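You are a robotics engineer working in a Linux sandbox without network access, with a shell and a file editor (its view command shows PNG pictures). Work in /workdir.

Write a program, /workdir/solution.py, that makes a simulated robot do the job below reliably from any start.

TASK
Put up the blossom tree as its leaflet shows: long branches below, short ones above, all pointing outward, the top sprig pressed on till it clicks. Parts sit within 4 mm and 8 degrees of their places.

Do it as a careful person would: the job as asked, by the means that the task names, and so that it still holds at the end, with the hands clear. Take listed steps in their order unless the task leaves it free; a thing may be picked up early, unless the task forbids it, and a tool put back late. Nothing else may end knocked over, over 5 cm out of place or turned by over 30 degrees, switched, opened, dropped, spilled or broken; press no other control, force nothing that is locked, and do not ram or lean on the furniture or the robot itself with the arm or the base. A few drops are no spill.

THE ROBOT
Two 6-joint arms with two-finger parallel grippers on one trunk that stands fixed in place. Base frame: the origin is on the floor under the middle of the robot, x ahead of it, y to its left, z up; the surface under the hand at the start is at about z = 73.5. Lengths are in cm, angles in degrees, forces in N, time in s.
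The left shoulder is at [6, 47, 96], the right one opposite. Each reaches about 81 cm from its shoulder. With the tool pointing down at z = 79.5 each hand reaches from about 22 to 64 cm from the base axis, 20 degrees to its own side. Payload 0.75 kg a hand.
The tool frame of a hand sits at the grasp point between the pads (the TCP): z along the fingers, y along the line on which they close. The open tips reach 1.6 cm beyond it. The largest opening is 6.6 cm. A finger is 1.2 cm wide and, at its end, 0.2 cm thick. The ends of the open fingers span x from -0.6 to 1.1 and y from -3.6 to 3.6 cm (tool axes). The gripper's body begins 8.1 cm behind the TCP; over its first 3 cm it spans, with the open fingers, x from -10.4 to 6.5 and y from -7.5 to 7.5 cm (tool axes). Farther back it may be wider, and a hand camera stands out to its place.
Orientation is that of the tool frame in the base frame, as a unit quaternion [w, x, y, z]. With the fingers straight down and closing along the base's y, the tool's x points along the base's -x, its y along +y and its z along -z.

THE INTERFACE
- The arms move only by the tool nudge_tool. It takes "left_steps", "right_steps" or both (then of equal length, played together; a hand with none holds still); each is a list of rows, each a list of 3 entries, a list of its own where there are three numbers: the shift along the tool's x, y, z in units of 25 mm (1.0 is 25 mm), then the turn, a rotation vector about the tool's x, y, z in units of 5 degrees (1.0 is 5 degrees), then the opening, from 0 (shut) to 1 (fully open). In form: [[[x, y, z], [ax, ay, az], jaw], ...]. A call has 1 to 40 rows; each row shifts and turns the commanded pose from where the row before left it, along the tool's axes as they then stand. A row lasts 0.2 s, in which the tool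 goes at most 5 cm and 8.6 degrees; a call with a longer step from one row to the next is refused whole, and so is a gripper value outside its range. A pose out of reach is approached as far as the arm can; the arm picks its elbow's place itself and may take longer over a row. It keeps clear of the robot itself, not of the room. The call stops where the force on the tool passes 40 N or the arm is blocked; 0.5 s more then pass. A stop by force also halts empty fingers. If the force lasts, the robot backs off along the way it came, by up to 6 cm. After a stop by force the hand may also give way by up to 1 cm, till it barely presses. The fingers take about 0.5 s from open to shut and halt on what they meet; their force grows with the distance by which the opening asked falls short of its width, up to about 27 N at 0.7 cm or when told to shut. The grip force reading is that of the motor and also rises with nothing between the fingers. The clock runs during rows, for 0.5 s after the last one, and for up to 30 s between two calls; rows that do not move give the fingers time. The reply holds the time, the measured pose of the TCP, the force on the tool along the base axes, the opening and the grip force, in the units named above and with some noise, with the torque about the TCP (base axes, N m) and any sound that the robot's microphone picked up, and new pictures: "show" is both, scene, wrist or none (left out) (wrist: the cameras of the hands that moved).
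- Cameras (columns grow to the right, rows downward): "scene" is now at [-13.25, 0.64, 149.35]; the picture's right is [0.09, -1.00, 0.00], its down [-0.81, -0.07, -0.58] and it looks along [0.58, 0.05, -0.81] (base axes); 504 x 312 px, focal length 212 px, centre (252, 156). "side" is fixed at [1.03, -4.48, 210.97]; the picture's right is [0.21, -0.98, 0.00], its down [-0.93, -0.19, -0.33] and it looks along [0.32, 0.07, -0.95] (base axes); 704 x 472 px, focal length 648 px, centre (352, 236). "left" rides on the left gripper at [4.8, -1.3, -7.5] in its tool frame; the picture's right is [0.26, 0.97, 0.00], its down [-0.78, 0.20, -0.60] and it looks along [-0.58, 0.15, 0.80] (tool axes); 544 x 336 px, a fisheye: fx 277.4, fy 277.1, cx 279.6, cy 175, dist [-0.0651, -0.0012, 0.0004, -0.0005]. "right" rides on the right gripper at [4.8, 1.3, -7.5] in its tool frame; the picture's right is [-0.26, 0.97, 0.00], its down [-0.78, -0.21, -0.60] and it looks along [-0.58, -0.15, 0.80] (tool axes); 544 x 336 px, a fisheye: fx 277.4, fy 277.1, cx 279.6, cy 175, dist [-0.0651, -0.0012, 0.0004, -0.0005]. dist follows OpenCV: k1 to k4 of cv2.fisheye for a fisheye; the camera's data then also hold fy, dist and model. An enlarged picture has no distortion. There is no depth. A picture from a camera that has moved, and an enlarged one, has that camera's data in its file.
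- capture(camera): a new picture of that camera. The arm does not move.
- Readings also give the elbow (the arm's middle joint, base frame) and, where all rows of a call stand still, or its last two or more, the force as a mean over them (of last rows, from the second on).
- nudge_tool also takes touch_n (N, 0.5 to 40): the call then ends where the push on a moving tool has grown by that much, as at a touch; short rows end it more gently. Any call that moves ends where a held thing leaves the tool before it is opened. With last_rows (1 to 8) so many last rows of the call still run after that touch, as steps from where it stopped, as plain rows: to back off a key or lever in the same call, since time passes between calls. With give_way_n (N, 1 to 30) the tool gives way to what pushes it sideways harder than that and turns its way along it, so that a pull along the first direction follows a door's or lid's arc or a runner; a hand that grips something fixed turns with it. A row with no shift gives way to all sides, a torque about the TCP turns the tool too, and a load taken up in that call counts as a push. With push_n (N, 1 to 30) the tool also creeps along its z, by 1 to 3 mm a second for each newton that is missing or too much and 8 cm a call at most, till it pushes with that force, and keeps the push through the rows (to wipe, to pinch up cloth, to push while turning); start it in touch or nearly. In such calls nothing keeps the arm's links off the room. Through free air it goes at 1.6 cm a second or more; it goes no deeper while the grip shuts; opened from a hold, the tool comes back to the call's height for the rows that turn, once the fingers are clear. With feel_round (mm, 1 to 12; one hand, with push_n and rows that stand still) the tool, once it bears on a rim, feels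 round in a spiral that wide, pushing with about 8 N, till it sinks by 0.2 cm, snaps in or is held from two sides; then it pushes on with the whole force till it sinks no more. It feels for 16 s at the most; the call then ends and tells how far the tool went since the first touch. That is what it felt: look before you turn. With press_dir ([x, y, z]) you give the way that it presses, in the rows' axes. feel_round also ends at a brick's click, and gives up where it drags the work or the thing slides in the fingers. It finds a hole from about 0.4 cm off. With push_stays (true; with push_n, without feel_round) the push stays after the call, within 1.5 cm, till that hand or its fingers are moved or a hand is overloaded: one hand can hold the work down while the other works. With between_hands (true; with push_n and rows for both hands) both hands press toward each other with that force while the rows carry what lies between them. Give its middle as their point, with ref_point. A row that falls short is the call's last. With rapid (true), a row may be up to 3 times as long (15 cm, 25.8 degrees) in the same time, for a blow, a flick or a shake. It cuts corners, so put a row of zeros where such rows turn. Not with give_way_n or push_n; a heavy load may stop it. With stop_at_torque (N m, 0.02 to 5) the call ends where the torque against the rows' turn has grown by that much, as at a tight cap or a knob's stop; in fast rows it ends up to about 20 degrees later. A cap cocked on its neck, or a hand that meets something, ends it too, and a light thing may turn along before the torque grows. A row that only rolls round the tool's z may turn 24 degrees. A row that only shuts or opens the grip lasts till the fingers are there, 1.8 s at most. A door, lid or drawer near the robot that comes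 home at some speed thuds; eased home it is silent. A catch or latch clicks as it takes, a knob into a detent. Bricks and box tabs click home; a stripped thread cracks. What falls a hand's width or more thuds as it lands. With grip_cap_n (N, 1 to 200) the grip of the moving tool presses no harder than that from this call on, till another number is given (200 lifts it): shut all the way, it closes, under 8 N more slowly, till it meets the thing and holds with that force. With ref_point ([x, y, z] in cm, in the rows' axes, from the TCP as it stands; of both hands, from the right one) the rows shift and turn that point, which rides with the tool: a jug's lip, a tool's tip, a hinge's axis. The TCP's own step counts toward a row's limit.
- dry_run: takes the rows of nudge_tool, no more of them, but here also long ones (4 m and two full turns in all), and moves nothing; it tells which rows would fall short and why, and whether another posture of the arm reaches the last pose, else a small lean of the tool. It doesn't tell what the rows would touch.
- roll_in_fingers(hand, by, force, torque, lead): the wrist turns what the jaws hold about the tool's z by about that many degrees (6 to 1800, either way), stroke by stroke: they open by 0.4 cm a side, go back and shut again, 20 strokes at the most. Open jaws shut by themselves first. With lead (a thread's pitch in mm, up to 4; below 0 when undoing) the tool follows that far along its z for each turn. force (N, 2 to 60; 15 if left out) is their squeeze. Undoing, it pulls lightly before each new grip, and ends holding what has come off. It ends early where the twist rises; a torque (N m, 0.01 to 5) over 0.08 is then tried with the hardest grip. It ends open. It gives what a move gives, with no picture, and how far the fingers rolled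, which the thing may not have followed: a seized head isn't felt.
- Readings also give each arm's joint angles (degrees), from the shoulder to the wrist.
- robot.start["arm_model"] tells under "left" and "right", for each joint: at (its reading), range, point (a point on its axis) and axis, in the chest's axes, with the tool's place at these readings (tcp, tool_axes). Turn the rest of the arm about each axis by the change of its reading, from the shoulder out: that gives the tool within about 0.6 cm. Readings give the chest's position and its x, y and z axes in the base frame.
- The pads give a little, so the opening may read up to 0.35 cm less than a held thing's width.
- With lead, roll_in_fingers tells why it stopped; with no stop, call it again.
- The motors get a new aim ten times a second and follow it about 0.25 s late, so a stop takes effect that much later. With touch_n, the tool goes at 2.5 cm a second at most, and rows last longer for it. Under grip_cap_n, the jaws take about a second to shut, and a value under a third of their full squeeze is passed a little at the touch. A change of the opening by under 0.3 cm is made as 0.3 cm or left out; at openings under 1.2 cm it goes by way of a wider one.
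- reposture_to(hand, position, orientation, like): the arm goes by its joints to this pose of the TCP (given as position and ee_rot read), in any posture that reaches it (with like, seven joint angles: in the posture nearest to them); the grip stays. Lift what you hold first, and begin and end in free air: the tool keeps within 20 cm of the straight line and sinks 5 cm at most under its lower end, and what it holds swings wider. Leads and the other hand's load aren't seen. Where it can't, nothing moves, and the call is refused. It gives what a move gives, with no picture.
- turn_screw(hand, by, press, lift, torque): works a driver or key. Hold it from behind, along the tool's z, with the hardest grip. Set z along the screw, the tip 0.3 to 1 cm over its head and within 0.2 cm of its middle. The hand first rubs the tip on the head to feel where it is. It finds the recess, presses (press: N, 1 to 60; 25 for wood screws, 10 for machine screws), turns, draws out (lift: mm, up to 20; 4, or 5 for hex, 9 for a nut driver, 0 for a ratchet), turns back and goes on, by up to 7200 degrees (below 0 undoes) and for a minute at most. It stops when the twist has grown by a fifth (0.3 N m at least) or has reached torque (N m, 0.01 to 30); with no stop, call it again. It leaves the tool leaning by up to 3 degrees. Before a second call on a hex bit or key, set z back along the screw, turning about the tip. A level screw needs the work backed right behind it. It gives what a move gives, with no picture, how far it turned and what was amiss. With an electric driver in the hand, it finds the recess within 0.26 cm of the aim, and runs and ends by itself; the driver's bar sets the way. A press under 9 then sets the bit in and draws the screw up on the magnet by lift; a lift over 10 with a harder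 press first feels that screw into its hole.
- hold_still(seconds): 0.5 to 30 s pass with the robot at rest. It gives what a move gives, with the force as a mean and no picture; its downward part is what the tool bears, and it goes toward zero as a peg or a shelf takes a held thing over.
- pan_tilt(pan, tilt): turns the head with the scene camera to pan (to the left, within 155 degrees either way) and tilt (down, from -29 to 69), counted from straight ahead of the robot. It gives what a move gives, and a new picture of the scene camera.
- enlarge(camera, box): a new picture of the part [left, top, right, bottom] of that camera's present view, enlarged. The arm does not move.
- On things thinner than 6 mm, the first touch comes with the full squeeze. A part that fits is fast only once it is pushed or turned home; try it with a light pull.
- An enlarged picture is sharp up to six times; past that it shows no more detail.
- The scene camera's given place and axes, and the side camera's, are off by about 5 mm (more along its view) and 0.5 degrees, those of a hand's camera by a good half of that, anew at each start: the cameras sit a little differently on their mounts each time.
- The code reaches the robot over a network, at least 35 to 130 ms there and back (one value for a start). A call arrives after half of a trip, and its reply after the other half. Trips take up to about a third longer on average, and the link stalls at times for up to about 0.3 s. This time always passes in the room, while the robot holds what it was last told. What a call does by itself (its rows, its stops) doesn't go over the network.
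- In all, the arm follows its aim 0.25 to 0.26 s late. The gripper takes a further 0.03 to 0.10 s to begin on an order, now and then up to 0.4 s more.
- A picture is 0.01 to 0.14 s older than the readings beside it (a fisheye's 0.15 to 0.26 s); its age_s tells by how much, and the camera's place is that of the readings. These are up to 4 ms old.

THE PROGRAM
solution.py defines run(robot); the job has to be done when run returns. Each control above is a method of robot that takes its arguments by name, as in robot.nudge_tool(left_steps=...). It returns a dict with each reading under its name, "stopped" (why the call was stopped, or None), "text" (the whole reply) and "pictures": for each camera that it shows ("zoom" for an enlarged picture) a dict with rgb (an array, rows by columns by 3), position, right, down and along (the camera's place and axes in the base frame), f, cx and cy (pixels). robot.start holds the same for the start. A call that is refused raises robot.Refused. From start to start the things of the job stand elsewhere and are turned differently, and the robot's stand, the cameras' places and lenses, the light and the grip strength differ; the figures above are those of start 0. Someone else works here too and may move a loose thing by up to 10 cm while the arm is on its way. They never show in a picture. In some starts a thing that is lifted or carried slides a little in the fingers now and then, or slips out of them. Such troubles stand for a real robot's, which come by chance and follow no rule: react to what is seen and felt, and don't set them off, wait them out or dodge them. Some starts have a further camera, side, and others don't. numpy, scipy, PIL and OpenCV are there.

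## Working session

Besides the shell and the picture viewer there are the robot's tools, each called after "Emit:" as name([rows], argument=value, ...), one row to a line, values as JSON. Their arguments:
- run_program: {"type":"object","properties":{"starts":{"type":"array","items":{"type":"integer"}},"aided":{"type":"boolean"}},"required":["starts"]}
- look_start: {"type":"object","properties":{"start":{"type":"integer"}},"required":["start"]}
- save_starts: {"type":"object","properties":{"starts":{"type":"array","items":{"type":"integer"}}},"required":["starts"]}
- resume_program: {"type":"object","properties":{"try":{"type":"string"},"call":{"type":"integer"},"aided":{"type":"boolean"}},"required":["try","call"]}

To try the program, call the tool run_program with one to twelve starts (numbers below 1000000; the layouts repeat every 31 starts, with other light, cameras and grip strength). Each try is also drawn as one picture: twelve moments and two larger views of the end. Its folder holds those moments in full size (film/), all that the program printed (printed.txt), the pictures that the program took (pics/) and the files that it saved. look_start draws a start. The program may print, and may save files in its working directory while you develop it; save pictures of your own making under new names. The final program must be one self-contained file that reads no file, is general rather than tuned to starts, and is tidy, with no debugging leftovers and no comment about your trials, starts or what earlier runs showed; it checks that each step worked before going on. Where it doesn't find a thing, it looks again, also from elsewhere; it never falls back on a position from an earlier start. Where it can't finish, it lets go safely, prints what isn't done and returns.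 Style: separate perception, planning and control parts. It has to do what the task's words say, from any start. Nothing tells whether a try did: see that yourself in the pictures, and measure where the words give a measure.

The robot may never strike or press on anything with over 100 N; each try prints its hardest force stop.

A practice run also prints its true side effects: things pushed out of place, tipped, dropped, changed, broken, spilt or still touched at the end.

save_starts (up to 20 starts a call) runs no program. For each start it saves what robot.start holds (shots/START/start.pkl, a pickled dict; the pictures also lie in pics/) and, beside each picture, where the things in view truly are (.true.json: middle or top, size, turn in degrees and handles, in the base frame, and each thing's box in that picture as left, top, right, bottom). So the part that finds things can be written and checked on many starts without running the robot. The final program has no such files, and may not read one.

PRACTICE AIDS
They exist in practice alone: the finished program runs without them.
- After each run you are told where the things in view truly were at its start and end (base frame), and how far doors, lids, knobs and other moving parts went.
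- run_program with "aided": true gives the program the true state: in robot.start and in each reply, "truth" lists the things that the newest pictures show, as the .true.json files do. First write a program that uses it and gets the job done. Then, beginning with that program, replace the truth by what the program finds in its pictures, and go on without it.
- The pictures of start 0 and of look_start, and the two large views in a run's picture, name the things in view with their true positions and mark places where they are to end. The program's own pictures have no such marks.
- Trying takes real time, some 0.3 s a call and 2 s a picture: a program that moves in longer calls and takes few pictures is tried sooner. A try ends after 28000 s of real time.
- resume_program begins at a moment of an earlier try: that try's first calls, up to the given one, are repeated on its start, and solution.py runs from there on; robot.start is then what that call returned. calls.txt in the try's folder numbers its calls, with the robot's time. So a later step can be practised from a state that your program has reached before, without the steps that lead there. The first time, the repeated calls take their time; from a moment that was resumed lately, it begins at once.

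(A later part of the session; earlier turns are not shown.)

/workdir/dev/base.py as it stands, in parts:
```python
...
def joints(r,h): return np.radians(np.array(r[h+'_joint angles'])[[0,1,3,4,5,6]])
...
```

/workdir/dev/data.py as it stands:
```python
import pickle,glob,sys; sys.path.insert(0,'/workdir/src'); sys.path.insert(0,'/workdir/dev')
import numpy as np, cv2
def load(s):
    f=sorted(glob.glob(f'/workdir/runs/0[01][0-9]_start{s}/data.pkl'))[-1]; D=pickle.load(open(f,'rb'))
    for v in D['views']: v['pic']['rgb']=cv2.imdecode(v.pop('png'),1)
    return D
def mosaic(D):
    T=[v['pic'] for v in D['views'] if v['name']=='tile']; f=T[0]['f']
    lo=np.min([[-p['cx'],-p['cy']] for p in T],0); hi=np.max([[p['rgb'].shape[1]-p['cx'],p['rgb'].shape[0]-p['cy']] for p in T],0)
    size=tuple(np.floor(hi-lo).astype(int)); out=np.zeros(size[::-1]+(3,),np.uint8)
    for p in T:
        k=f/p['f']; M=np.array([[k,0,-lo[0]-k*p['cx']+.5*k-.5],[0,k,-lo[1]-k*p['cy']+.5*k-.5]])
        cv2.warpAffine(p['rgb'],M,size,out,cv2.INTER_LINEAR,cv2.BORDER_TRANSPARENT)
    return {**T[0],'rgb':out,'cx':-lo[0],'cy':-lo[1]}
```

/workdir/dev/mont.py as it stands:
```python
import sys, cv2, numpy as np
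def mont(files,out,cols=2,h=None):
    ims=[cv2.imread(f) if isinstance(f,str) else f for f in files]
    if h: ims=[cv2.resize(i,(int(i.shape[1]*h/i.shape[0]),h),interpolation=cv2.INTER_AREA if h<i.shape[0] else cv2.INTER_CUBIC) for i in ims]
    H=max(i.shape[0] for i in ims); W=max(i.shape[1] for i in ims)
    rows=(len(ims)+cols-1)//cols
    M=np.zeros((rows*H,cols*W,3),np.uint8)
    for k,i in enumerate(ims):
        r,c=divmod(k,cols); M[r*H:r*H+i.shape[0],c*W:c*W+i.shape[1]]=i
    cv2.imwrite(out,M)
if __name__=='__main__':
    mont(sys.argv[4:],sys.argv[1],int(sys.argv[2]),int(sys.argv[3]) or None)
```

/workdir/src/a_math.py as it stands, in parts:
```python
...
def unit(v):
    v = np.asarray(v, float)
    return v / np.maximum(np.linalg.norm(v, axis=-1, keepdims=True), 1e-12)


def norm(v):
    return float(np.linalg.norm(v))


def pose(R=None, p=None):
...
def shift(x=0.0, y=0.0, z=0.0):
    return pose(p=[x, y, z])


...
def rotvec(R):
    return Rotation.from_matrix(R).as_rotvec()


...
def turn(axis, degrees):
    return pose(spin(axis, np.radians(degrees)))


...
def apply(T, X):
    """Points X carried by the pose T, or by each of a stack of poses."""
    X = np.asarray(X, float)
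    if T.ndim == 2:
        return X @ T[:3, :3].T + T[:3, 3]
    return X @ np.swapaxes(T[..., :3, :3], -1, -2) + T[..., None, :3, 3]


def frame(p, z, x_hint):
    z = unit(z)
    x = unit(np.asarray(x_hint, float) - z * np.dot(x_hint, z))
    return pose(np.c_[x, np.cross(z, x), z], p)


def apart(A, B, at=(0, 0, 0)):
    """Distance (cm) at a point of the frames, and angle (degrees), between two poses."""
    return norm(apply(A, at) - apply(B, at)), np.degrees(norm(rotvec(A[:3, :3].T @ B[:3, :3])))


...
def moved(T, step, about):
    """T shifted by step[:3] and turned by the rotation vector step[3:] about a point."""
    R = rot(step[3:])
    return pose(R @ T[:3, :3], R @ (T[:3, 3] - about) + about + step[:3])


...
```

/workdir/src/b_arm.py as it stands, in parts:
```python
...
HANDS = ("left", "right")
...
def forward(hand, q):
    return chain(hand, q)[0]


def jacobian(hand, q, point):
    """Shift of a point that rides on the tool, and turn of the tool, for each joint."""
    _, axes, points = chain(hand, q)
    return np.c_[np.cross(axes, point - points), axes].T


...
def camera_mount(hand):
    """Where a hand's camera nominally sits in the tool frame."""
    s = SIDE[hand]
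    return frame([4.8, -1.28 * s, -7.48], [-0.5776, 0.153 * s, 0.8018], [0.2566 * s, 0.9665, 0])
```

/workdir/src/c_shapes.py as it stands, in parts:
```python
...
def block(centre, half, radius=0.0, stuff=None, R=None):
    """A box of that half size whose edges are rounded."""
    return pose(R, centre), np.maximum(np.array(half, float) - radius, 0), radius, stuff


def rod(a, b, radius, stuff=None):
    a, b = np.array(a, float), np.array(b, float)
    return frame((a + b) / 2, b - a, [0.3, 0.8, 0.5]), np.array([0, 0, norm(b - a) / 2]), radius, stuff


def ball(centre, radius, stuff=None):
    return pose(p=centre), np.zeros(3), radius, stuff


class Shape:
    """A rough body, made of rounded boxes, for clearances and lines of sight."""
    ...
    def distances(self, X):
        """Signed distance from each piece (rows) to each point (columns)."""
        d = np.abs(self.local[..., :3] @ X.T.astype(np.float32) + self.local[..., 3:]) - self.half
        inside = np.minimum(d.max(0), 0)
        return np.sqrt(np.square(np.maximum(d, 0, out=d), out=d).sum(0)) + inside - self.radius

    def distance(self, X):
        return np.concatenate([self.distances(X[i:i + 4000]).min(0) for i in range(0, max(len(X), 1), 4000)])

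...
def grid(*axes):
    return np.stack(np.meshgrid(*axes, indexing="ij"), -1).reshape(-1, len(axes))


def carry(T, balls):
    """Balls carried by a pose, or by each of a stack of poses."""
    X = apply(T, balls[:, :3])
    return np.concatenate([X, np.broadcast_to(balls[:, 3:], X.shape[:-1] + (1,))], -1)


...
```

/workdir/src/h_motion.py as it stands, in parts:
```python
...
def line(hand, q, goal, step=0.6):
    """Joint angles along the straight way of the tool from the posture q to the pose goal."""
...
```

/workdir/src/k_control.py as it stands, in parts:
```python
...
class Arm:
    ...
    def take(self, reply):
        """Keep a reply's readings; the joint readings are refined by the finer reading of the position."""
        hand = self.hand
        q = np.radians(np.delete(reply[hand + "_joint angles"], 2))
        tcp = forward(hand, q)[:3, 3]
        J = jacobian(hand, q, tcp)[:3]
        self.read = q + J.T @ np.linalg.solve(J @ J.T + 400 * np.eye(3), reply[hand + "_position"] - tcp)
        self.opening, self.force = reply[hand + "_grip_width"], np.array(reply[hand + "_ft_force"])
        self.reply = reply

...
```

View /tmp/m.png

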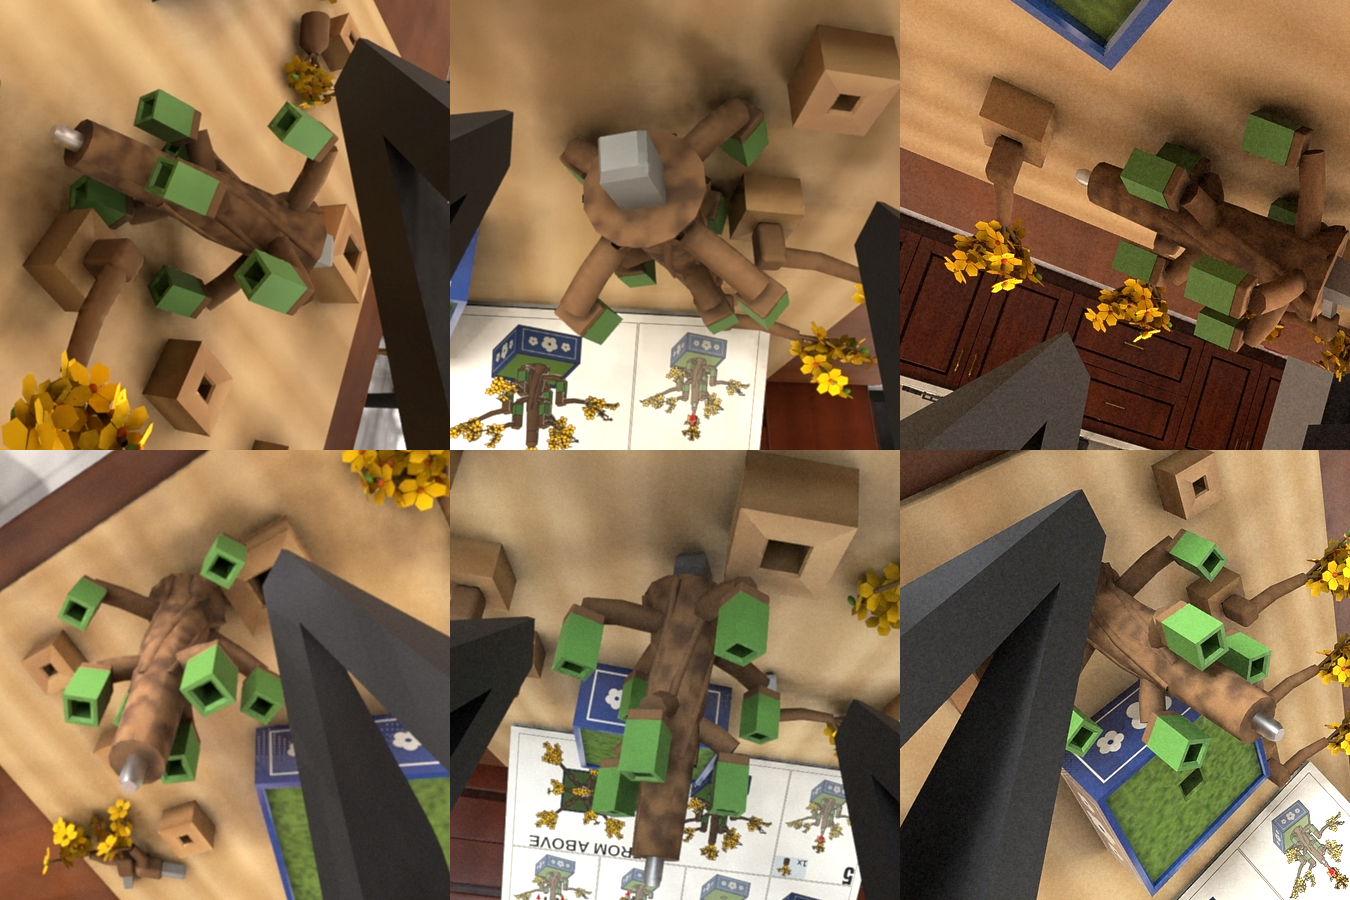

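```bash
cd /workdir; cat > src/d_models.py <<'E'
from c_shapes import *

PAINTS = ("bark", "peg", "bloom", "socket", "moss", "glaze", "holder", "board", "table", "finger", "paper", "hole")


def square(half, z, half_y=None, corner=0.0):
    """A ring of points round a rectangle, with rounded corners if wanted."""
    half_y = half if half_y is None else half_y
    return np.array([[sx * (half - corner) + corner * np.cos(a), sy * (half_y - corner) + corner * np.sin(a), z]
                     for k, (sx, sy) in enumerate([(1, 1), (-1, 1), (-1, -1), (1, -1)])
                     for a in np.radians(90 * k + np.array([0, 30, 60, 90] if corner else [0]))])


def circle(radius, z, count=16):
    a = np.arange(count) * 2 * np.pi / count
    return np.c_[radius * np.cos(a), radius * np.sin(a), np.full(count, z)]


class Solid:
    """An exact convex body, lofted through rings of points: its planes, and its edges with the planes beside them."""

    def __init__(self, rings, paint, creases=True, traced=True, at=np.eye(4)):
        rings = np.array([apply(at, ring) for ring in rings])
        m, n = rings.shape[:2]
        points, sides, planes = rings.reshape(-1, 3), {}, []
        faces = [[i * n + j, i * n + (j + 1) % n, i * n + n + (j + 1) % n, i * n + n + j] for i in range(m - 1) for j in range(n)]
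        for face in faces + [list(range(n)), list(range(m * n - n, m * n))]:
            P = points[face]
            normal = unit(np.cross(P - P.mean(0), np.roll(P, -1, 0) - P.mean(0)).sum(0))
            normal *= np.sign(normal @ (P.mean(0) - points.mean(0)))
            for a, b in zip(face, face[1:] + face[:1]):
                sides.setdefault((min(a, b), max(a, b)), []).append(len(planes))
            planes.append(np.r_[normal, -normal @ P.mean(0)])
        self.planes, self.paint = np.array(planes), PAINTS.index(paint)
        self.ends, self.beside = points[np.array(list(sides))], self.planes[np.array(list(sides.values()))]
        self.creased = ((self.beside[:, 0, :3] * self.beside[:, 1, :3]).sum(1) < 0.5) & creases
        self.traced, self.sunk = traced, False


class Hollow(Solid):
    """A square mouth in a top face: its lower edge shows where the wall faces the eye, else its upper edge."""

    def __init__(self, upper, lower, depth, paint, at):
        super().__init__([square(lower, -depth), square(upper, 0)], paint, at=at)
        walls, top, height = -self.planes[:4], self.planes[-1], apply(inv(at), self.ends)[..., 2]
        upper_edges, lower_edges = (height > -1e-6).all(1), (height < -1e-6).all(1)
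        self.ends = np.r_[self.ends[upper_edges], self.ends[lower_edges]]
        wall = walls[np.abs(self.ends.mean(1) @ walls[:, :3].T + walls[:, 3]).argmin(1)]
        self.beside = np.stack([wall, np.r_[[top] * 4, wall[4:]]], 1)
        self.creased, self.sunk, self.planes = np.arange(8) >= 4, True, self.planes[:0]


def limb(path, radii, paint="bark", **options):
    """Round solids along a bent line."""
    path = np.array(path, float)
    along = unit(np.diff(path, axis=0))
    along = unit(np.r_[along[:1], along[:-1] + along[1:], along[-1:]])
    rings = [apply(frame(p, z, [0.3, 0.9, 0.01]), circle(r, 0)) for p, z, r in zip(path, along, radii)]
    return [Solid(rings[i:i + 2], paint, creases=False, **options) for i in range(len(path) - 1)]


def sphere_points(count):
    k = np.arange(count) + 0.5
    z, a = 1 - 2 * k / count, k * np.pi * (3 - 5 ** 0.5)
    return np.c_[np.sqrt(1 - z * z) * np.cos(a), np.sqrt(1 - z * z) * np.sin(a), z]


class Model:
    """A thing of the kit: exact solids for tracing edges, and a rough painted shape for all else."""
    SIDES = sphere_points(160)

    def __init__(self, name, solids, pieces, mark=None, cell=0.3):
        self.name, self.shape, self.mark, self.cell = name, Shape(pieces), mark, cell
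        traced = [s for s in solids if s.traced]
        self.ends, self.beside, self.creased = (np.concatenate([getattr(s, key) for s in traced]) for key in ("ends", "beside", "creased"))
        self.paint, self.sunk = (np.concatenate([[getattr(s, key)] * len(s.ends) for s in traced]) for key in ("paint", "sunk"))
        planes = [s.planes for s in solids if len(s.planes)]
        self.planes, self.first = np.concatenate(planes), np.cumsum([0] + [len(p) for p in planes[:-1]])
        if mark:
            balls = Shape([piece for piece in pieces if piece[3] == mark]).balls
            self.heart = np.average(balls[:, :3], 0, balls[:, 3] ** 2)

    def outline(self, eye, spacing):
        """Points on the edges that an eye sees: place, direction, outward side (zero on a crease) and paint."""
        front = self.beside @ np.r_[eye, 1] > 0
        rim = front[:, 0] != front[:, 1]
        edges = np.flatnonzero(rim | (front.all(1) & self.creased))
        lengths = np.linalg.norm(self.ends[edges, 1] - self.ends[edges, 0], axis=1)
        marks = np.arange(spacing / 2, lengths.sum(), spacing)
        k = np.searchsorted(np.cumsum(lengths), marks)
        edges, t = edges[k], (np.cumsum(lengths)[k] - marks) / lengths[k]
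        along = self.ends[edges, 1] - self.ends[edges, 0]
        X = self.ends[edges, 0] + along * t[:, None]
        rate = (X - eye).astype(np.float32) @ self.planes[:, :3].T.astype(np.float32)
        cut = -(self.planes @ np.r_[eye, 1]).astype(np.float32) / np.where(rate == 0, 1e-9, rate)
        enter = np.maximum.reduceat(np.where(rate < 0, cut, 0), self.first, 1)
        leave = np.minimum.reduceat(np.where(rate >= 0, cut, 9), self.first, 1)
        slack = np.where(self.sunk[edges], 0.9, 0.03) / np.linalg.norm(X - eye, axis=1)
        seen = ~((enter < leave - 1e-4) & (enter < 1 - slack[:, None])).any(1)
        outward = self.beside[edges, :, :3].sum(1) * (rim & ~self.sunk)[edges, None]
        return X[seen], unit(along[seen]), outward[seen], self.paint[edges[seen]]

    @cached_property
    def looks(self):
        """For each side that it may be seen from: points, and their colour layers and weights, on it and just beside it."""
        shape, cell, random = self.shape, self.cell, np.random.default_rng(1)
        X = grid(*[np.arange(a - cell, b + cell, cell * 0.6) for a, b in zip(shape.low, shape.high)])
        X = X[np.abs(shape.distance(X) + 0.3 * cell) < 0.42 * cell]
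        paints = np.array([PAINTS.index(piece[3]) for piece in shape.pieces])[shape.distances(X).argmin(0)]
        count, out = 130, []
        for side in self.SIDES:
            F = frame(shape.middle, side, [0.6, 0.7, 0.1])
            Y = apply(inv(F), X)
            corner = Y[:, :2].min(0) - 3 * cell
            spot = np.round((Y[:, :2] - corner) / cell).astype(int)
            nearest, order = np.full(spot.max(0) + 4, -1), np.argsort(Y[:, 2])
            nearest[tuple(spot[order].T)] = order
            depth, source = ndimage.distance_transform_edt(nearest < 0, return_indices=True)
            cells = np.argwhere((depth == 0) | ((depth > 1.2) & (depth < 2.3)))
            owner, beside = nearest[tuple(source[:, cells[:, 0], cells[:, 1]])], depth[tuple(cells.T)] > 0
            weight = np.where(paints[owner] == PAINTS.index("bloom"), 0.45, np.where(paints[owner] == PAINTS.index("peg"), 2.0, 1.0))
            layer = paints[owner] + len(PAINTS) * beside
            order = np.argsort(layer, kind="stable")
            picked = order[np.searchsorted(np.cumsum(weight[order]), (np.arange(count) + random.random(count)) * weight.sum() / count)]
            points = apply(F, np.c_[corner + cells * cell, Y[owner, 2]][picked])
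            out.append((points, layer[picked], weight.sum() * cell ** 2 / count))
        return tuple(np.array(column, np.float32) for column in zip(*out))
E
cat > src/e_kit.py <<'E'
from d_models import *

TABLE_TOP, BOARD_TOP = 73.5, 74.4
BOARD_HALF = (31.0, 27.5)
PEG_LENGTH, TRUNK_PEG, TRUNK_TOP, MOSS_TOP = 2.0, 2.9, 15.5, 5.0
SOCKETS = [turn(2, angle) @ shift(radius, 0, top) for angle, radius, top in
           [(45, 5, 8.3), (135, 5, 7.5), (225, 5, 8.5), (315, 5, 7.7), (0, 2.9, 12.7), (110, 2.9, 13.5), (-110, 2.9, 13.1)]]
P = dict(pw=5.85, ph=5.4, rw=5.42, mz=5.0, hw=.8, hW=1.0, hc=.2,
         tp=2.9, tw=.72, tt=.55, tc=.25, fr=2.0, br=1.5, bz=4.5, mr=1.35, sh=2.1,
         hx=-25.6, hs=9.2, hy=14.5, sx=-24.7, ss=8.5, sy=-15.5, hh=2.2, hb=1.52, hi=.43, hI=.55, tx=-23.5, ty=0, tb=2.25, th=2.9, ti=.78, tI=.95, bx=31, by=27.5,
         gw=.4, gl=2.0, gt=.277, gc=.24, kx=.7, ky=.7, kh=2.2, kc=.31, z0=1.6, lx1=2.6, lz1=1.81, lx2=5.0, lz2=2.6, x1=1.48, z1=1.82, x2=2.75, z2=2.6, r0=.55, r1=.5, r2=.4,
         cr=1.05, cr1=1.05, ch=2.2, cr2=.4, ch2=3.0)
BLOOM = dict(long=[(7.6, 0, 3.8, 2.3)], short=[(4.2, 0, 4.2, 1.9)], sprig=[(-1.2, 0, 5.2, 1.1), (1.2, 0, 5.2, 1.1), (0, 0, 6, 1.1)])


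def pot_model(p=P):
    solids = [Solid([square(p['pw'], 0), square(p['pw'], p['ph'])], "glaze"),
              Hollow(p['rw'], p['rw'] - 1e-3, p['ph'] - p['mz'], "glaze", shift(z=p['ph'])), Hollow(p['hW'], p['hw'], p['hc'], "moss", shift(z=p['mz']))]
    pieces = [block([0, 0, 2.6], [5.85, 5.85, 2.6], 0.1, "glaze"), block([0, 0, 4.9], [5.4, 5.4, 0.5], 0.1, "moss")]
    return Model("pot", solids, pieces, "moss", 0.5)


def trunk_model(p=P):
    solids = [Solid([square(p['tt'], 0), square(p['tw'], p['tc']), square(p['tw'], p['tp'])], "peg"),
              Solid([circle(p['fr'], p['tp']), circle(p['br'], p['bz'])], "bark"),
              Solid([circle(p['br'], p['bz']), circle(1.17, 12)], "bark", traced=False),
              Solid([circle(1.17, 12, 20), circle(1.05, 15.5, 20)], "bark"),
              Solid([circle(0.4, 15.5), circle(0.4, 16.39), circle(0.28, 16.7)], "peg", creases=False)]
    pieces = [block([0, 0, 1.45], [0.72, 0.72, 1.45], 0.1, "peg"), block([0, 0, 3.5], [1.8, 1.8, 0.6], 0.6, "bark"),
              rod([0, 0, 4.5], [0, 0, 8], 1.5, "bark"), rod([0, 0, 8], [0, 0, 12], 1.25, "bark"), rod([0, 0, 12], [0, 0, 14.6], 1.1, "bark"),
              block([0, 0, 15.0], [0.85, 0.85, 0.5], 0.4, "bark"), rod([0, 0, 15.5], [0, 0, 16.3], 0.4, "peg")]
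    for T in SOCKETS:
        root = np.r_[0.2 * T[:2, 3], T[2, 3] - 4.2]
        solids += [Solid([square(0.728, -p['sh']), square(0.728, 0)], "socket", at=T), Hollow(0.536, 0.42, 0.125, "socket", T)]
        solids += limb([root, apply(T, [0, 0, -2.7])], [0.7, 0.6], traced=False)
        pieces += [block(apply(T, [0, 0, -1.05]), [0.73, 0.73, 1.05], 0.1, "socket", T[:3, :3]), rod(root, apply(T, [0, 0, -2.7]), 0.65, "bark")]
    return Model("trunk", solids, pieces, "socket", 0.4)


def branch_model(name, p=P):
    k = 'l' * (name == 'long'); c = p['kc']
    path = [[0.2, 0, p['z0']], [p[k + 'x1'], 0, p[k + 'z1']], [p[k + 'x2'], 0, p[k + 'z2']]]
    bevel = [(0, 0.95), (0.134, 0.5), (0.5, 0.134), (1, 0)]
    rings = [(c * a, c * b) for a, b in bevel] + [(p['kh'] - c * a, c * b) for a, b in bevel[::-1]]
    solids = [Solid([square(p['gt'], -p['gl']), square(p['gw'], p['gc'] - p['gl']), square(p['gw'], 0)], "peg"),
              Solid([square(p['kx'] - i, z, p['ky'] - i, c - i + 1e-3) for z, i in rings], "bark", creases=False)] + limb(path, [p['r0'], p['r1'], p['r2']])
    pieces = [block([0, 0, -0.95], [0.4, 0.4, 1.05], 0.1, "peg"), block([0, 0, 1.1], [0.7, 0.7, 1.1], 0.3, "bark"),
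              rod(path[0], path[1], 0.53, "bark"), rod(path[1], path[2], 0.45, "bark")]
    return Model(name, solids, pieces + [ball(b[:3], b[3], "bloom") for b in BLOOM[name]], "bloom")


def sprig_model(p=P):
    solids = [Solid([circle(p['cr'], 0, 24), circle(p['cr1'], p['ch'], 24), circle(p['cr2'], p['ch2'], 24)], "bark")]
    pieces = [rod([0, 0, 1.05], [0, 0, 1.8], 1.05, "bark"), block([0, 0, 0.4], [0.8, 0.8, 0.4], 0.25, "bark"), rod([0, 0, 2.6], [0, 0, 3.6], 0.4, "bark")]
    return Model("sprig", solids, pieces + [ball(b[:3], b[3], "bloom") for b in BLOOM["sprig"]], "bloom")


def board_model(p=P):
    holders = ([(p['hx'] + p['hs'] * k, p['hy'], p['hb'], p['hh'], p['hi'], p['hI']) for k in range(4)] + [(p['sx'] + p['ss'] * k, p['sy'], p['hb'], p['hh'], p['hi'], p['hI']) for k in range(3)]
               + [(p['tx'], p['ty'], p['tb'], p['th'], p['ti'], p['tI'])])
    solids = [Solid([square(p['bx'], -0.9, p['by']), square(p['bx'], 0, p['by'])], "board", creases=False)]
    pieces = [block([0, 0, -2], [31, 27.5, 2], 0, "board")]
    for x, y, half, height, bore, mouth in holders:
        solids += [Solid([square(half, 0), square(half, height)], "holder", at=shift(x, y)), Hollow(mouth, bore, mouth - bore, "holder", shift(x, y, height))]
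        pieces.append(block([x, y, height / 2], [half, half, height / 2], 0, "holder"))
    return Model("board", solids, pieces)


POT, TRUNK, LONG, SHORT, SPRIG, BOARD = pot_model(), trunk_model(), branch_model("long"), branch_model("short"), sprig_model(), board_model()
E
cat > src/f_vision.py <<'E'
from e_kit import *

RANDOM = np.random.default_rng(0)
# For each paint: mean and spread of hue ln(RB/GG), warmth ln(R/B) and lightness ln(G), with the board at BOARD_TINT.
BOARD_TINT = np.array([0.23, -0.37, 4.75])
COLOURS = {"bark": (0.03, 0.78, 3.95, 0.06, 0.15, 0.4), "peg": (-0.02, 0.15, 4.45, 0.05, 0.14, 0.4), "bloom": (-1.1, 1.7, 4.4, 0.35, 0.25, 0.6),
           "socket": (-0.9, 0.4, 4.5, 0.25, 0.2, 0.5), "moss": (-0.95, 0.75, 4.3, 0.25, 0.2, 0.35), "glaze": (0.35, -0.5, 3.9, 0.2, 0.3, 0.4),
           "holder": (-0.05, 0.72, 4.5, 0.04, 0.13, 0.4), "board": (-0.14, 0.62, 4.7, 0.04, 0.08, 0.3), "table": (0.25, 0.72, 3.95, 0.07, 0.15, 0.25),
           "finger": (0.0, 0.05, 3.4, 0.06, 0.18, 0.45), "paper": (-0.02, 0.08, 5.2, 0.05, 0.1, 0.2), "hole": (0.0, 0.5, 2.4, 0.3, 0.5, 0.4)}
CLOSE_ENOUGH = 0.045


def sample(image, uv):
    uv = uv.astype(np.float32, copy=False)
    return cv2.remap(image, uv[..., 0], uv[..., 1], cv2.INTER_LINEAR, borderMode=cv2.BORDER_REPLICATE)


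def tints(rgb):
    L = np.log(rgb.astype(np.float32) + 4)
    return np.stack([L[..., 0] - L[..., 1], L[..., 2] - L[..., 1], L[..., 1]], -1)


def board_tint(rgb):
    """The colour of the board in a picture, or None if it shows little of it."""
    t = tints(cv2.blur(rgb, (5, 5))[::4, ::4]).reshape(-1, 3)
    hue = t[:, 0] + t[:, 1]
    board = (hue < -0.04) & (hue > -0.3) & (t[:, 0] > 0.04) & (t[:, 1] < -0.18) & (t[:, 2] > 4.1)
    return np.median(t[board], 0) if board.mean() > 0.2 else None


class View:
    """A pinhole picture, with the chance of each paint at each pixel."""

    def __init__(self, picture, camera, tint, distance, joints):
        self.rgb, self.camera, self.joints = picture["rgb"], camera, joints
        self.f, self.centre = picture["f"], np.array([picture["cx"], picture["cy"]]) - 0.5
        self.given = frame(picture["position"], picture["along"], picture["right"])
        self.size, self.scale = np.array(self.rgb.shape[1::-1]), self.f / distance
        self.smooth = cv2.GaussianBlur(self.rgb.astype(np.float32), (0, 0), 0.8)
        self.shrink = min(1.0, 14 / self.scale)
        small = cv2.resize(self.smooth, None, fx=self.shrink, fy=self.shrink, interpolation=cv2.INTER_AREA)
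        r, b, light = np.moveaxis(tints(small) - (tint - BOARD_TINT).astype(np.float32), -1, 0)
        features = np.maximum(r + b, -1.3), np.minimum(r - b, 1.8), light
        chance = np.empty((len(PAINTS),) + r.shape, np.float32)
        for k, paint in enumerate(PAINTS):
            mean, spread = np.reshape(COLOURS[paint], (2, 3)).astype(np.float32)
            miss = sum(((x - m) / s) ** 2 for x, m, s in zip(features, mean, spread))
            chance[k] = (1 + miss / 8) ** -5.5 / spread.prod()
        self.chance = chance / chance.sum(0)
        self.layers = {}

    def pixel(self, X):
        return self.centre + self.f * X[..., :2] / np.maximum(X[..., 2:], 1)

    def ray(self, uv):
        return np.concatenate([(uv - self.centre) / self.f, np.ones_like(uv[..., :1])], -1)

    def holds(self, uv, margin=3):
        return ((uv > margin) & (uv < self.size - 1 - margin)).all(-1)

    def layer(self, paint):
        return self.chance[PAINTS.index(paint)]

    def read(self, stack, layer, uv):
        """Values from a stack of maps, each point from its own layer."""
        spot = np.clip((uv + 0.5) * np.float32(self.shrink) - 0.5, 0, np.array(stack.shape[:0:-1], np.float32) - 1)
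        spot[..., 1] += layer * stack.shape[1]
        return sample(stack.reshape(-1, stack.shape[2]), spot)

    def evidence(self, blur):
        """Maps of how well each pixel suits a point of each paint, then a point beside that paint."""
        if blur not in self.layers:
            chance = self.chance.copy()
            chance[PAINTS.index("bark")] += 0.4 * self.layer("holder") + 0.3 * self.layer("table")
            chance[PAINTS.index("socket")] += 0.5 * self.layer("moss")
            chance[PAINTS.index("moss")] += 0.5 * self.layer("socket")
            chance[PAINTS.index("glaze")] += 0.5 * (self.layer("peg") + self.layer("paper"))
            hidden = self.layer("finger") + 0.6 * self.layer("bloom") + 0.6 * self.layer("hole")
            stack = np.concatenate([np.minimum(2 * chance - 1 + hidden, 1), -chance])
            stack[:, [0, -1]] = stack[:, :, [0, -1]] = 0
            for k in np.flatnonzero(np.arange(len(stack)) % len(PAINTS) <= PAINTS.index("glaze")):
                stack[k, 1:-1, 1:-1] = cv2.GaussianBlur(stack[k], (0, 0), blur * self.scale * self.shrink)[1:-1, 1:-1]
            self.layers[blur] = stack
        return self.layers[blur]

    def cover(self, shape, T):
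        """Take the pixels of a thing already known, at the pose T in the camera's frame, out of the search."""
        mask = np.zeros(self.chance.shape[1:], np.uint8)
        for *centre, radius in carry(T, shape.balls):
            spot = (self.pixel(np.array(centre)) + 0.5) * self.shrink - 0.5
            if centre[2] > 3:
                cv2.circle(mask, np.round(spot).astype(int).tolist(), int((radius + 0.25) * self.f / centre[2] * self.shrink), 1, -1)
        mask = mask > 0
        for k in range(PAINTS.index("glaze") + 1):
            self.layer("finger")[mask] += self.chance[k][mask]
            self.chance[k][mask] = 0
        self.layers = {}

    def edges(self, model, T, reach):
        """Seek the model's outline near where the pose T puts it: points, edge pixels, normals, found, and fit to look at."""
        spacing = 3.0 / self.scale
        X, along, outward, paint = model.outline(inv(T)[:3, 3], spacing)
        uv = self.pixel(apply(T, X))
        keep = self.holds(uv, 5) & (apply(T, X)[:, 2] > 3)
        X, along, outward, paint, uv = X[keep], along[keep], outward[keep], paint[keep], uv[keep]
        if not len(X):
            return X, uv, uv, keep[:0], keep[:0]
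        tangent = unit(self.pixel(apply(T, X + 0.01 * along)) - uv)
        normal = tangent[:, ::-1] * [-1, 1]
        out = np.sign(((self.pixel(apply(T, X + 0.01 * outward)) - uv) * normal).sum(1))
        normal *= np.where(out < 0, -1, 1)[:, None]
        s = np.arange(-reach - 1, reach + 1.01, 0.5)
        spots = uv[:, None] + normal[:, None] * s[:, None]
        profile = sum(sample(self.smooth, spots + k * tangent[:, None]) for k in (-1.5, 0, 1.5)) / 3
        slope = (profile[:, 2:] - profile[:, :-2]) / (profile.mean((1, 2))[:, None, None] + 10)
        grey = slope.mean(2)
        strength = np.sqrt(grey ** 2 + 4 * ((slope - grey[..., None]) ** 2).sum(2))
        a, b, c, s, spots = strength[:, :-2], strength[:, 1:-1], strength[:, 2:], s[2:-2], spots[:, 2:-2]
        aside = normal[:, None] * max(2.0, 0.1 * self.scale)
        inner, outer = (self.read(self.evidence(0.03), paint[:, None] + len(PAINTS), spots + k * aside) for k in (-1, 1))
        suits = np.where(out[:, None] == 0, -np.minimum(inner, outer), -inner * (1 + 0.5 * outer))
        screen = (self.layer("finger") + self.layer("bloom"))[None]
        hidden = np.maximum(*(self.read(screen, 0, spots + k * aside) for k in (-1, 1))) > 0.5
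        score = ((b > a) & (b >= c) & (b > 0.025) & ~hidden) * np.minimum(b, 0.15) * (0.15 + suits) * np.exp(-(s / reach) ** 2)
        i, k = np.arange(len(X)), score.argmax(1)
        offset = s[k] + 0.25 * np.clip((a - c)[i, k] / np.minimum((a - 2 * b + c)[i, k], -1e-9), -2, 2)
        return X, uv + normal * offset[:, None], normal, (score[i, k] > 0) & (suits[i, k] > 0.08), ~hidden[:, len(s) // 2]


def agreement(model, shots, T, blur):
    """How well (cm2) the colours in the shots (view, camera pose) suit the model at each pose of a stack."""
    points, layers, weights = model.looks
    total = np.zeros(len(T))
    for view, camera in shots:
        for first in range(0, len(T), 3000):
            M = (inv(camera) @ T[first:first + 3000]).astype(np.float32)
            toward = -(apply(M, [model.shape.middle]) @ M[:, :3, :3])[:, 0]
            side = (toward @ model.SIDES.T).argmax(1)
            X = points[side] @ np.swapaxes(M[:, :3, :3], 1, 2) + M[:, None, :3, 3]
            uv = view.centre.astype(np.float32) + np.float32(view.f) * X[..., :2] / np.maximum(X[..., 2:], 1)
            total[first:first + 3000] += view.read(view.evidence(blur), layers[side], uv).sum(1) * weights[side]
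    return total / len(shots)


def jiggle(T, about, steps):
    """Each pose shifted and turned, about a point of the thing, by its row of steps."""
    out, pivot = T.copy(), apply(T, [about])[:, 0]
    out[:, :3, :3] = rot(steps[:, 3:]) @ T[:, :3, :3]
    out[:, :3, 3] = pivot + steps[:, :3] - out[:, :3, :3] @ about
    return out


def distinct(model, T, score, count, gap):
    """The best poses that differ from each other."""
    order = np.argsort(-score)[:40 * count]
    marks = apply(T[order], model.shape.middle + 4 * np.eye(3) - 1).reshape(len(order), -1)
    kept, open_ = [], np.ones(len(order), bool)
    while open_.any() and len(kept) < count:
        kept.append(open_.argmax())
        open_ &= np.abs(marks - marks[kept[-1]]).max(1) > gap
    return order[kept]


def climb(model, shots, T, prior, spread=(0.5, 0.5, 0.5, 0.15, 0.15, 0.15), keep=24):
    """From a stack of guesses to the few poses, best first, that the colours and the prior like most."""
    score = agreement(model, shots, T, 0.4) + prior(T)
    for size, blur, count in ((1, 0.4, keep), (0.7, 0.4, keep), (0.5, 0.15, keep // 2), (0.3, 0.15, keep // 3), (0.2, 0.15, 5), (0.12, 0.15, 4)):
        T = T[distinct(model, T, score, count, 1.2)]
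        for _ in range(2):
            steps = RANDOM.normal(size=(len(T), 40, 6)) * spread * size
            steps[:, 0] = 0
            tried = jiggle(np.repeat(T, 40, 0), model.shape.middle, steps.reshape(-1, 6))
            scores = (agreement(model, shots, tried, blur) + prior(tried)).reshape(len(T), 40)
            T, score = tried.reshape(-1, 40, 4, 4)[np.arange(len(T)), scores.argmax(1)], scores.max(1)
    order = distinct(model, T, score, 4, 1.2)
    return T[order], score[order]


@lru_cache(maxsize=None)
def all_turns():
    """Orientations about 14 degrees apart."""
    poles = np.array([frame(np.zeros(3), z, [0.6, 0.7, 0.1]) for z in sphere_points(200)])
    return (poles[:, None] @ np.array([turn(2, a) for a in np.arange(0, 360, 15)])).reshape(-1, 4, 4)


def patches(shots, paint, X, size, count):
    """The points, among X, round which all shots that cover them show most of a paint."""
    share, covered = np.ones(len(X)), np.zeros(len(X))
    for view, camera in shots:
        uv = view.pixel(apply(inv(camera), X))
        dense = cv2.GaussianBlur(view.layer(paint), (0, 0), size * view.scale * view.shrink)
        hidden = cv2.GaussianBlur(view.layer("finger"), (0, 0), size * view.scale * view.shrink)
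        value = np.concatenate([view.read((dense + 0.12 * hidden)[None], 0, part[None])[0] for part in np.array_split(uv, 1 + len(X) // 30000)])
        share, covered = share * np.where(view.holds(uv), value, 0.1), covered + view.holds(uv)
    share, found = share ** (1 / len(shots)) * (covered > 0), []
    while len(found) < count and share.max() > 0.14:
        found.append(X[share.argmax()])
        share[np.linalg.norm((X - found[-1]) * [1, 1, 0.6], axis=1) < 2.6 * size] = 0
    return found
E
cat > src/g_world.py <<'E'
from f_vision import *

DRIFT = np.radians(0.02)
SHOT_SLACK = np.r_[[0.02] * 3, [np.radians(0.05)] * 3]


def spread(cm, degrees):
    return np.r_[np.broadcast_to(cm, 3), np.radians(np.broadcast_to(degrees, 3))]


def twists(F, point):
    """How a point moves and turns for each small step of the frame F along and about its own axes."""
    R = F[:3, :3]
    return np.block([[R, np.cross(R.T, point - F[:3, 3]).T], [np.zeros((3, 3)), R]])


class Body:
    """One thing of the kit: where it lies in the room, or in the hand that holds it."""

    def __init__(self, model):
        self.model, self.hand = model, None


class Belief:
    """An extended Kalman filter over the joints' offsets, the cameras' mounts and the things' poses."""

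    def __init__(self):
        self.value, self.cov = {}, np.zeros((0, 0))
        for hand in HANDS:
            self.put(("joints", hand), np.zeros(6), np.radians([1.5, 1.5, 1.5, 2.5, 2.5, 2.5]))
            self.put(hand, np.eye(4), spread(0.3, 0.4))
        self.put("scene", np.eye(4), spread([0.5, 0.5, 1.0], 0.5))

    def copy(self):
        twin = Belief.__new__(Belief)
        twin.value, twin.cov = dict(self.value), self.cov.copy()
        return twin

    def span(self, key):
        first = 6 * list(self.value).index(key)
        return slice(first, first + 6)

    def put(self, key, value, sigma):
        """Set a part of the state anew; a body's doubt is about its middle, in the room's axes."""
        if key not in self.value:
            self.cov = np.pad(self.cov, (0, 6))
        self.value[key] = value
        at = self.span(key)
        self.cov[at], self.cov[:, at] = 0, 0
        self.loosen(key, sigma)

    def loosen(self, key, sigma):
        at = self.span(key)
        self.cov[at, at] += np.diag(np.square(sigma))

    def drop(self, key):
        at = self.span(key)
        self.cov = np.delete(np.delete(self.cov, at, 0), at, 1)
        del self.value[key]

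    def nudge(self, step):
        for key, s in zip(list(self.value), step.reshape(-1, 6)):
            T = self.value[key]
            if isinstance(key, Body):
                self.value[key] = moved(T, s, apply(T, key.model.shape.middle))
            else:
                self.value[key] = T + s if T.ndim == 1 else T @ pose(rot(s[3:]), s[:3])

    def tool(self, hand, joints):
        return forward(hand, joints[hand] + self.value["joints", hand])

    def camera(self, view):
        base = self.tool(view.camera, view.joints) @ camera_mount(view.camera) if view.camera in HANDS else view.given
        return base @ self.value[view.camera] @ self.value.get(view, np.eye(4))

    def place(self, body, joints):
        return self.value[body] if body.hand is None else self.tool(body.hand, joints) @ self.value[body]

    def sway(self, view, body):
        """How the body moves, about its middle and as the view's camera sees it, with each part of the state."""
        middle, A = apply(self.place(body, view.joints), body.model.shape.middle), np.zeros((6, len(self.cov)))
        A[:, self.span(body)] = np.eye(6) if body.hand is None else np.kron(np.eye(2), self.tool(body.hand, view.joints)[:3, :3])
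        for key in (view.camera, view):
            if key in self.value:
                A[:, self.span(key)] = -twists(self.camera(view), middle)
        for hand, sign in ((body.hand, 1), (view.camera, -1)):
            if hand in HANDS:
                A[:, self.span(("joints", hand))] += sign * jacobian(hand, view.joints[hand] + self.value["joints", hand], middle)
        return A

    def doubt(self, view, body):
        A = self.sway(view, body)
        return A @ self.cov @ A.T

    def trace(self, pairs, reaches=(0.3, 0.2, 0.12, 0.08), guesses=None):
        """Fit the outlines of bodies in views; returns the new belief, and for each pair the share and length (cm) matched."""
        new = self.copy()
        views = list(dict.fromkeys(view for view, _ in pairs))
        for view in views:
            new.put(view, np.eye(4), SHOT_SLACK)
        prior, total = np.linalg.inv(new.cov), np.zeros(len(new.cov))
        for round_, reach in enumerate([None] * bool(guesses) + list(reaches)):
            marks = [None if reach is None else view.edges(body.model, inv(new.camera(view)) @ new.place(body, view.joints), round(max(2, reach * view.scale)))
                     for view, body in pairs]
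            for _ in range(3):
                H, g, quality = prior.copy(), prior @ total, []
                for (view, body), mark in zip(pairs, marks):
                    C, T = new.camera(view), new.place(body, view.joints)
                    if mark is None:
                        goal, middle = C @ guesses[view, body], body.model.shape.middle
                        J, w = np.eye(6), spread(0.03, 0.3) ** -2
                        r = np.r_[apply(T, middle) - apply(goal, middle), rotvec(T[:3, :3] @ goal[:3, :3].T)]
                    else:
                        J, r, w, share = edge_terms(view, C, T, body.model, mark, reach)
                        quality.append(share)
                    A = new.sway(view, body)
                    H += A.T @ ((J.T * w) @ J) @ A
                    g += A.T @ ((J.T * w) @ r)
                step = -np.linalg.solve(H, g)
                new.nudge(step)
                total += step
        new.cov, new.surprise = np.linalg.inv(H), total @ prior @ total
        for view in views:
            new.drop(view)
        return new, np.array(quality)


def edge_terms(view, C, T, model, mark, reach):
    """Slopes, residuals (cm) and weights of the edge points found for a body; and the share and length that match."""
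    X, edge, normal, found, open_ = mark
    Y = apply(inv(C) @ T, X)
    r = ((view.pixel(Y) - edge) * normal).sum(1) * Y[:, 2] / view.f
    slope = np.c_[normal, -(normal * Y[:, :2]).sum(1) / Y[:, 2]] @ C[:3, :3].T
    J = np.c_[slope, np.cross((X - model.shape.middle) @ T[:3, :3].T, slope)]
    length, blur = 3.0 / view.scale, 1 / view.scale
    w = found * length / (0.02 ** 2 + (0.3 * blur) ** 2) / (1 + (r / max(0.4 * reach, 0.8 * blur)) ** 2) ** 2
    matched = (found & open_ & (np.abs(r) < max(CLOSE_ENOUGH, 0.8 * blur))).sum()
    return J, r, w, (matched / max(open_.sum(), 1), matched * length)
E
cat > dev/vis.py <<'E'
import sys; sys.path.insert(0,'/workdir/dev')
from data import *
from g_world import *
from mont import mont
import time
np.set_printoptions(precision=2,suppress=True,linewidth=170)
def views(s):
    D=load(s); tint={}
    for v in D['views']:
        t=board_tint(v['pic']['rgb'])
        if t is not None: tint.setdefault(v['cam'],[]).append(t)
    tint={k:np.median(x,0) for k,x in tint.items()}
    m=mosaic(D); D['S']=View(m,'scene',tint['scene'],98,None); D['V']=[]
    for v in D['views']:
        if v['cam']!='scene': D['V'].append(v); v['tint']=tint[v['cam']]
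    return D
def mk(v):
    w=View(v['pic'],v['cam'],v['tint'],norm(v['pic']['position']-v['centre']),v['q']); w.name=v['name']; w.at=v['centre']; return w
PAL=np.array([[30,70,130],[160,160,160],[0,230,255],[80,230,80],[20,120,60],[200,80,20],[120,180,255],[190,220,235],[60,20,90],[40,40,40],[255,255,255],[255,0,255]],np.float32)
def classes(v): return np.einsum('khw,kc->hwc',v.chance,PAL).astype(np.uint8)
def draw(v,T,model,im=None,col=(255,0,255),balls=True):
    if im is None: im=v.rgb[:,:,::-1].copy()
    X=model.outline(inv(T)[:3,3],3/v.scale)[0]; Y=apply(T,X); Y=Y[Y[:,2]>3]
    for u in v.pixel(Y): cv2.circle(im,(int(round(u[0])),int(round(u[1]))),0,col,-1)
    for p in model.shape.pieces:
        if p[3]=='bloom' and balls:
            c=apply(T,p[0][:3,3])
            if c[2]>3: cv2.circle(im,v.pixel(c).round().astype(int).tolist(),int(p[2]*v.f/c[2]),col,1)
    return im
E
cat > /tmp/t.py <<'E'
import sys; sys.path.insert(0,'/workdir/dev')
from vis import *
t=time.time()
for m in (POT,TRUNK,LONG,SHORT,SPRIG): m.looks; print(m.name,round(time.time()-t,1),len(m.shape.balls),len(m.planes),m.heart)
D=views(17); a=classes(D['S'])[100:500,150:950]; ims=[]
for s,i in ((17,3),(19,14),(16,30),(4,25)):
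    D=views(s); t=time.time(); v=mk(D['V'][i]); ims.append(cv2.resize(classes(v),(200,200))); print(v.scale,time.time()-t)
cv2.imwrite('/tmp/m.png',np.vstack([a,np.hstack(ims)]))
E
python3 /tmp/t.py
```

```text
pot 0.1 314 6 [-0.   0.   4.9]
trunk 0.3 171 270 [ 0.13 -0.    9.14]
long 0.4 34 160 [7.6 0.  3.8]
short 0.5 30 160 [4.2 0.  4.2]
sprig 0.6 17 50 [0.   0.   5.47]
25.894359521264597 0.015361547470092773
21.901302154712894 0.020184755325317383
29.066570199882847 0.02046966552734375
21.360354506719403 0.021031856536865234
```

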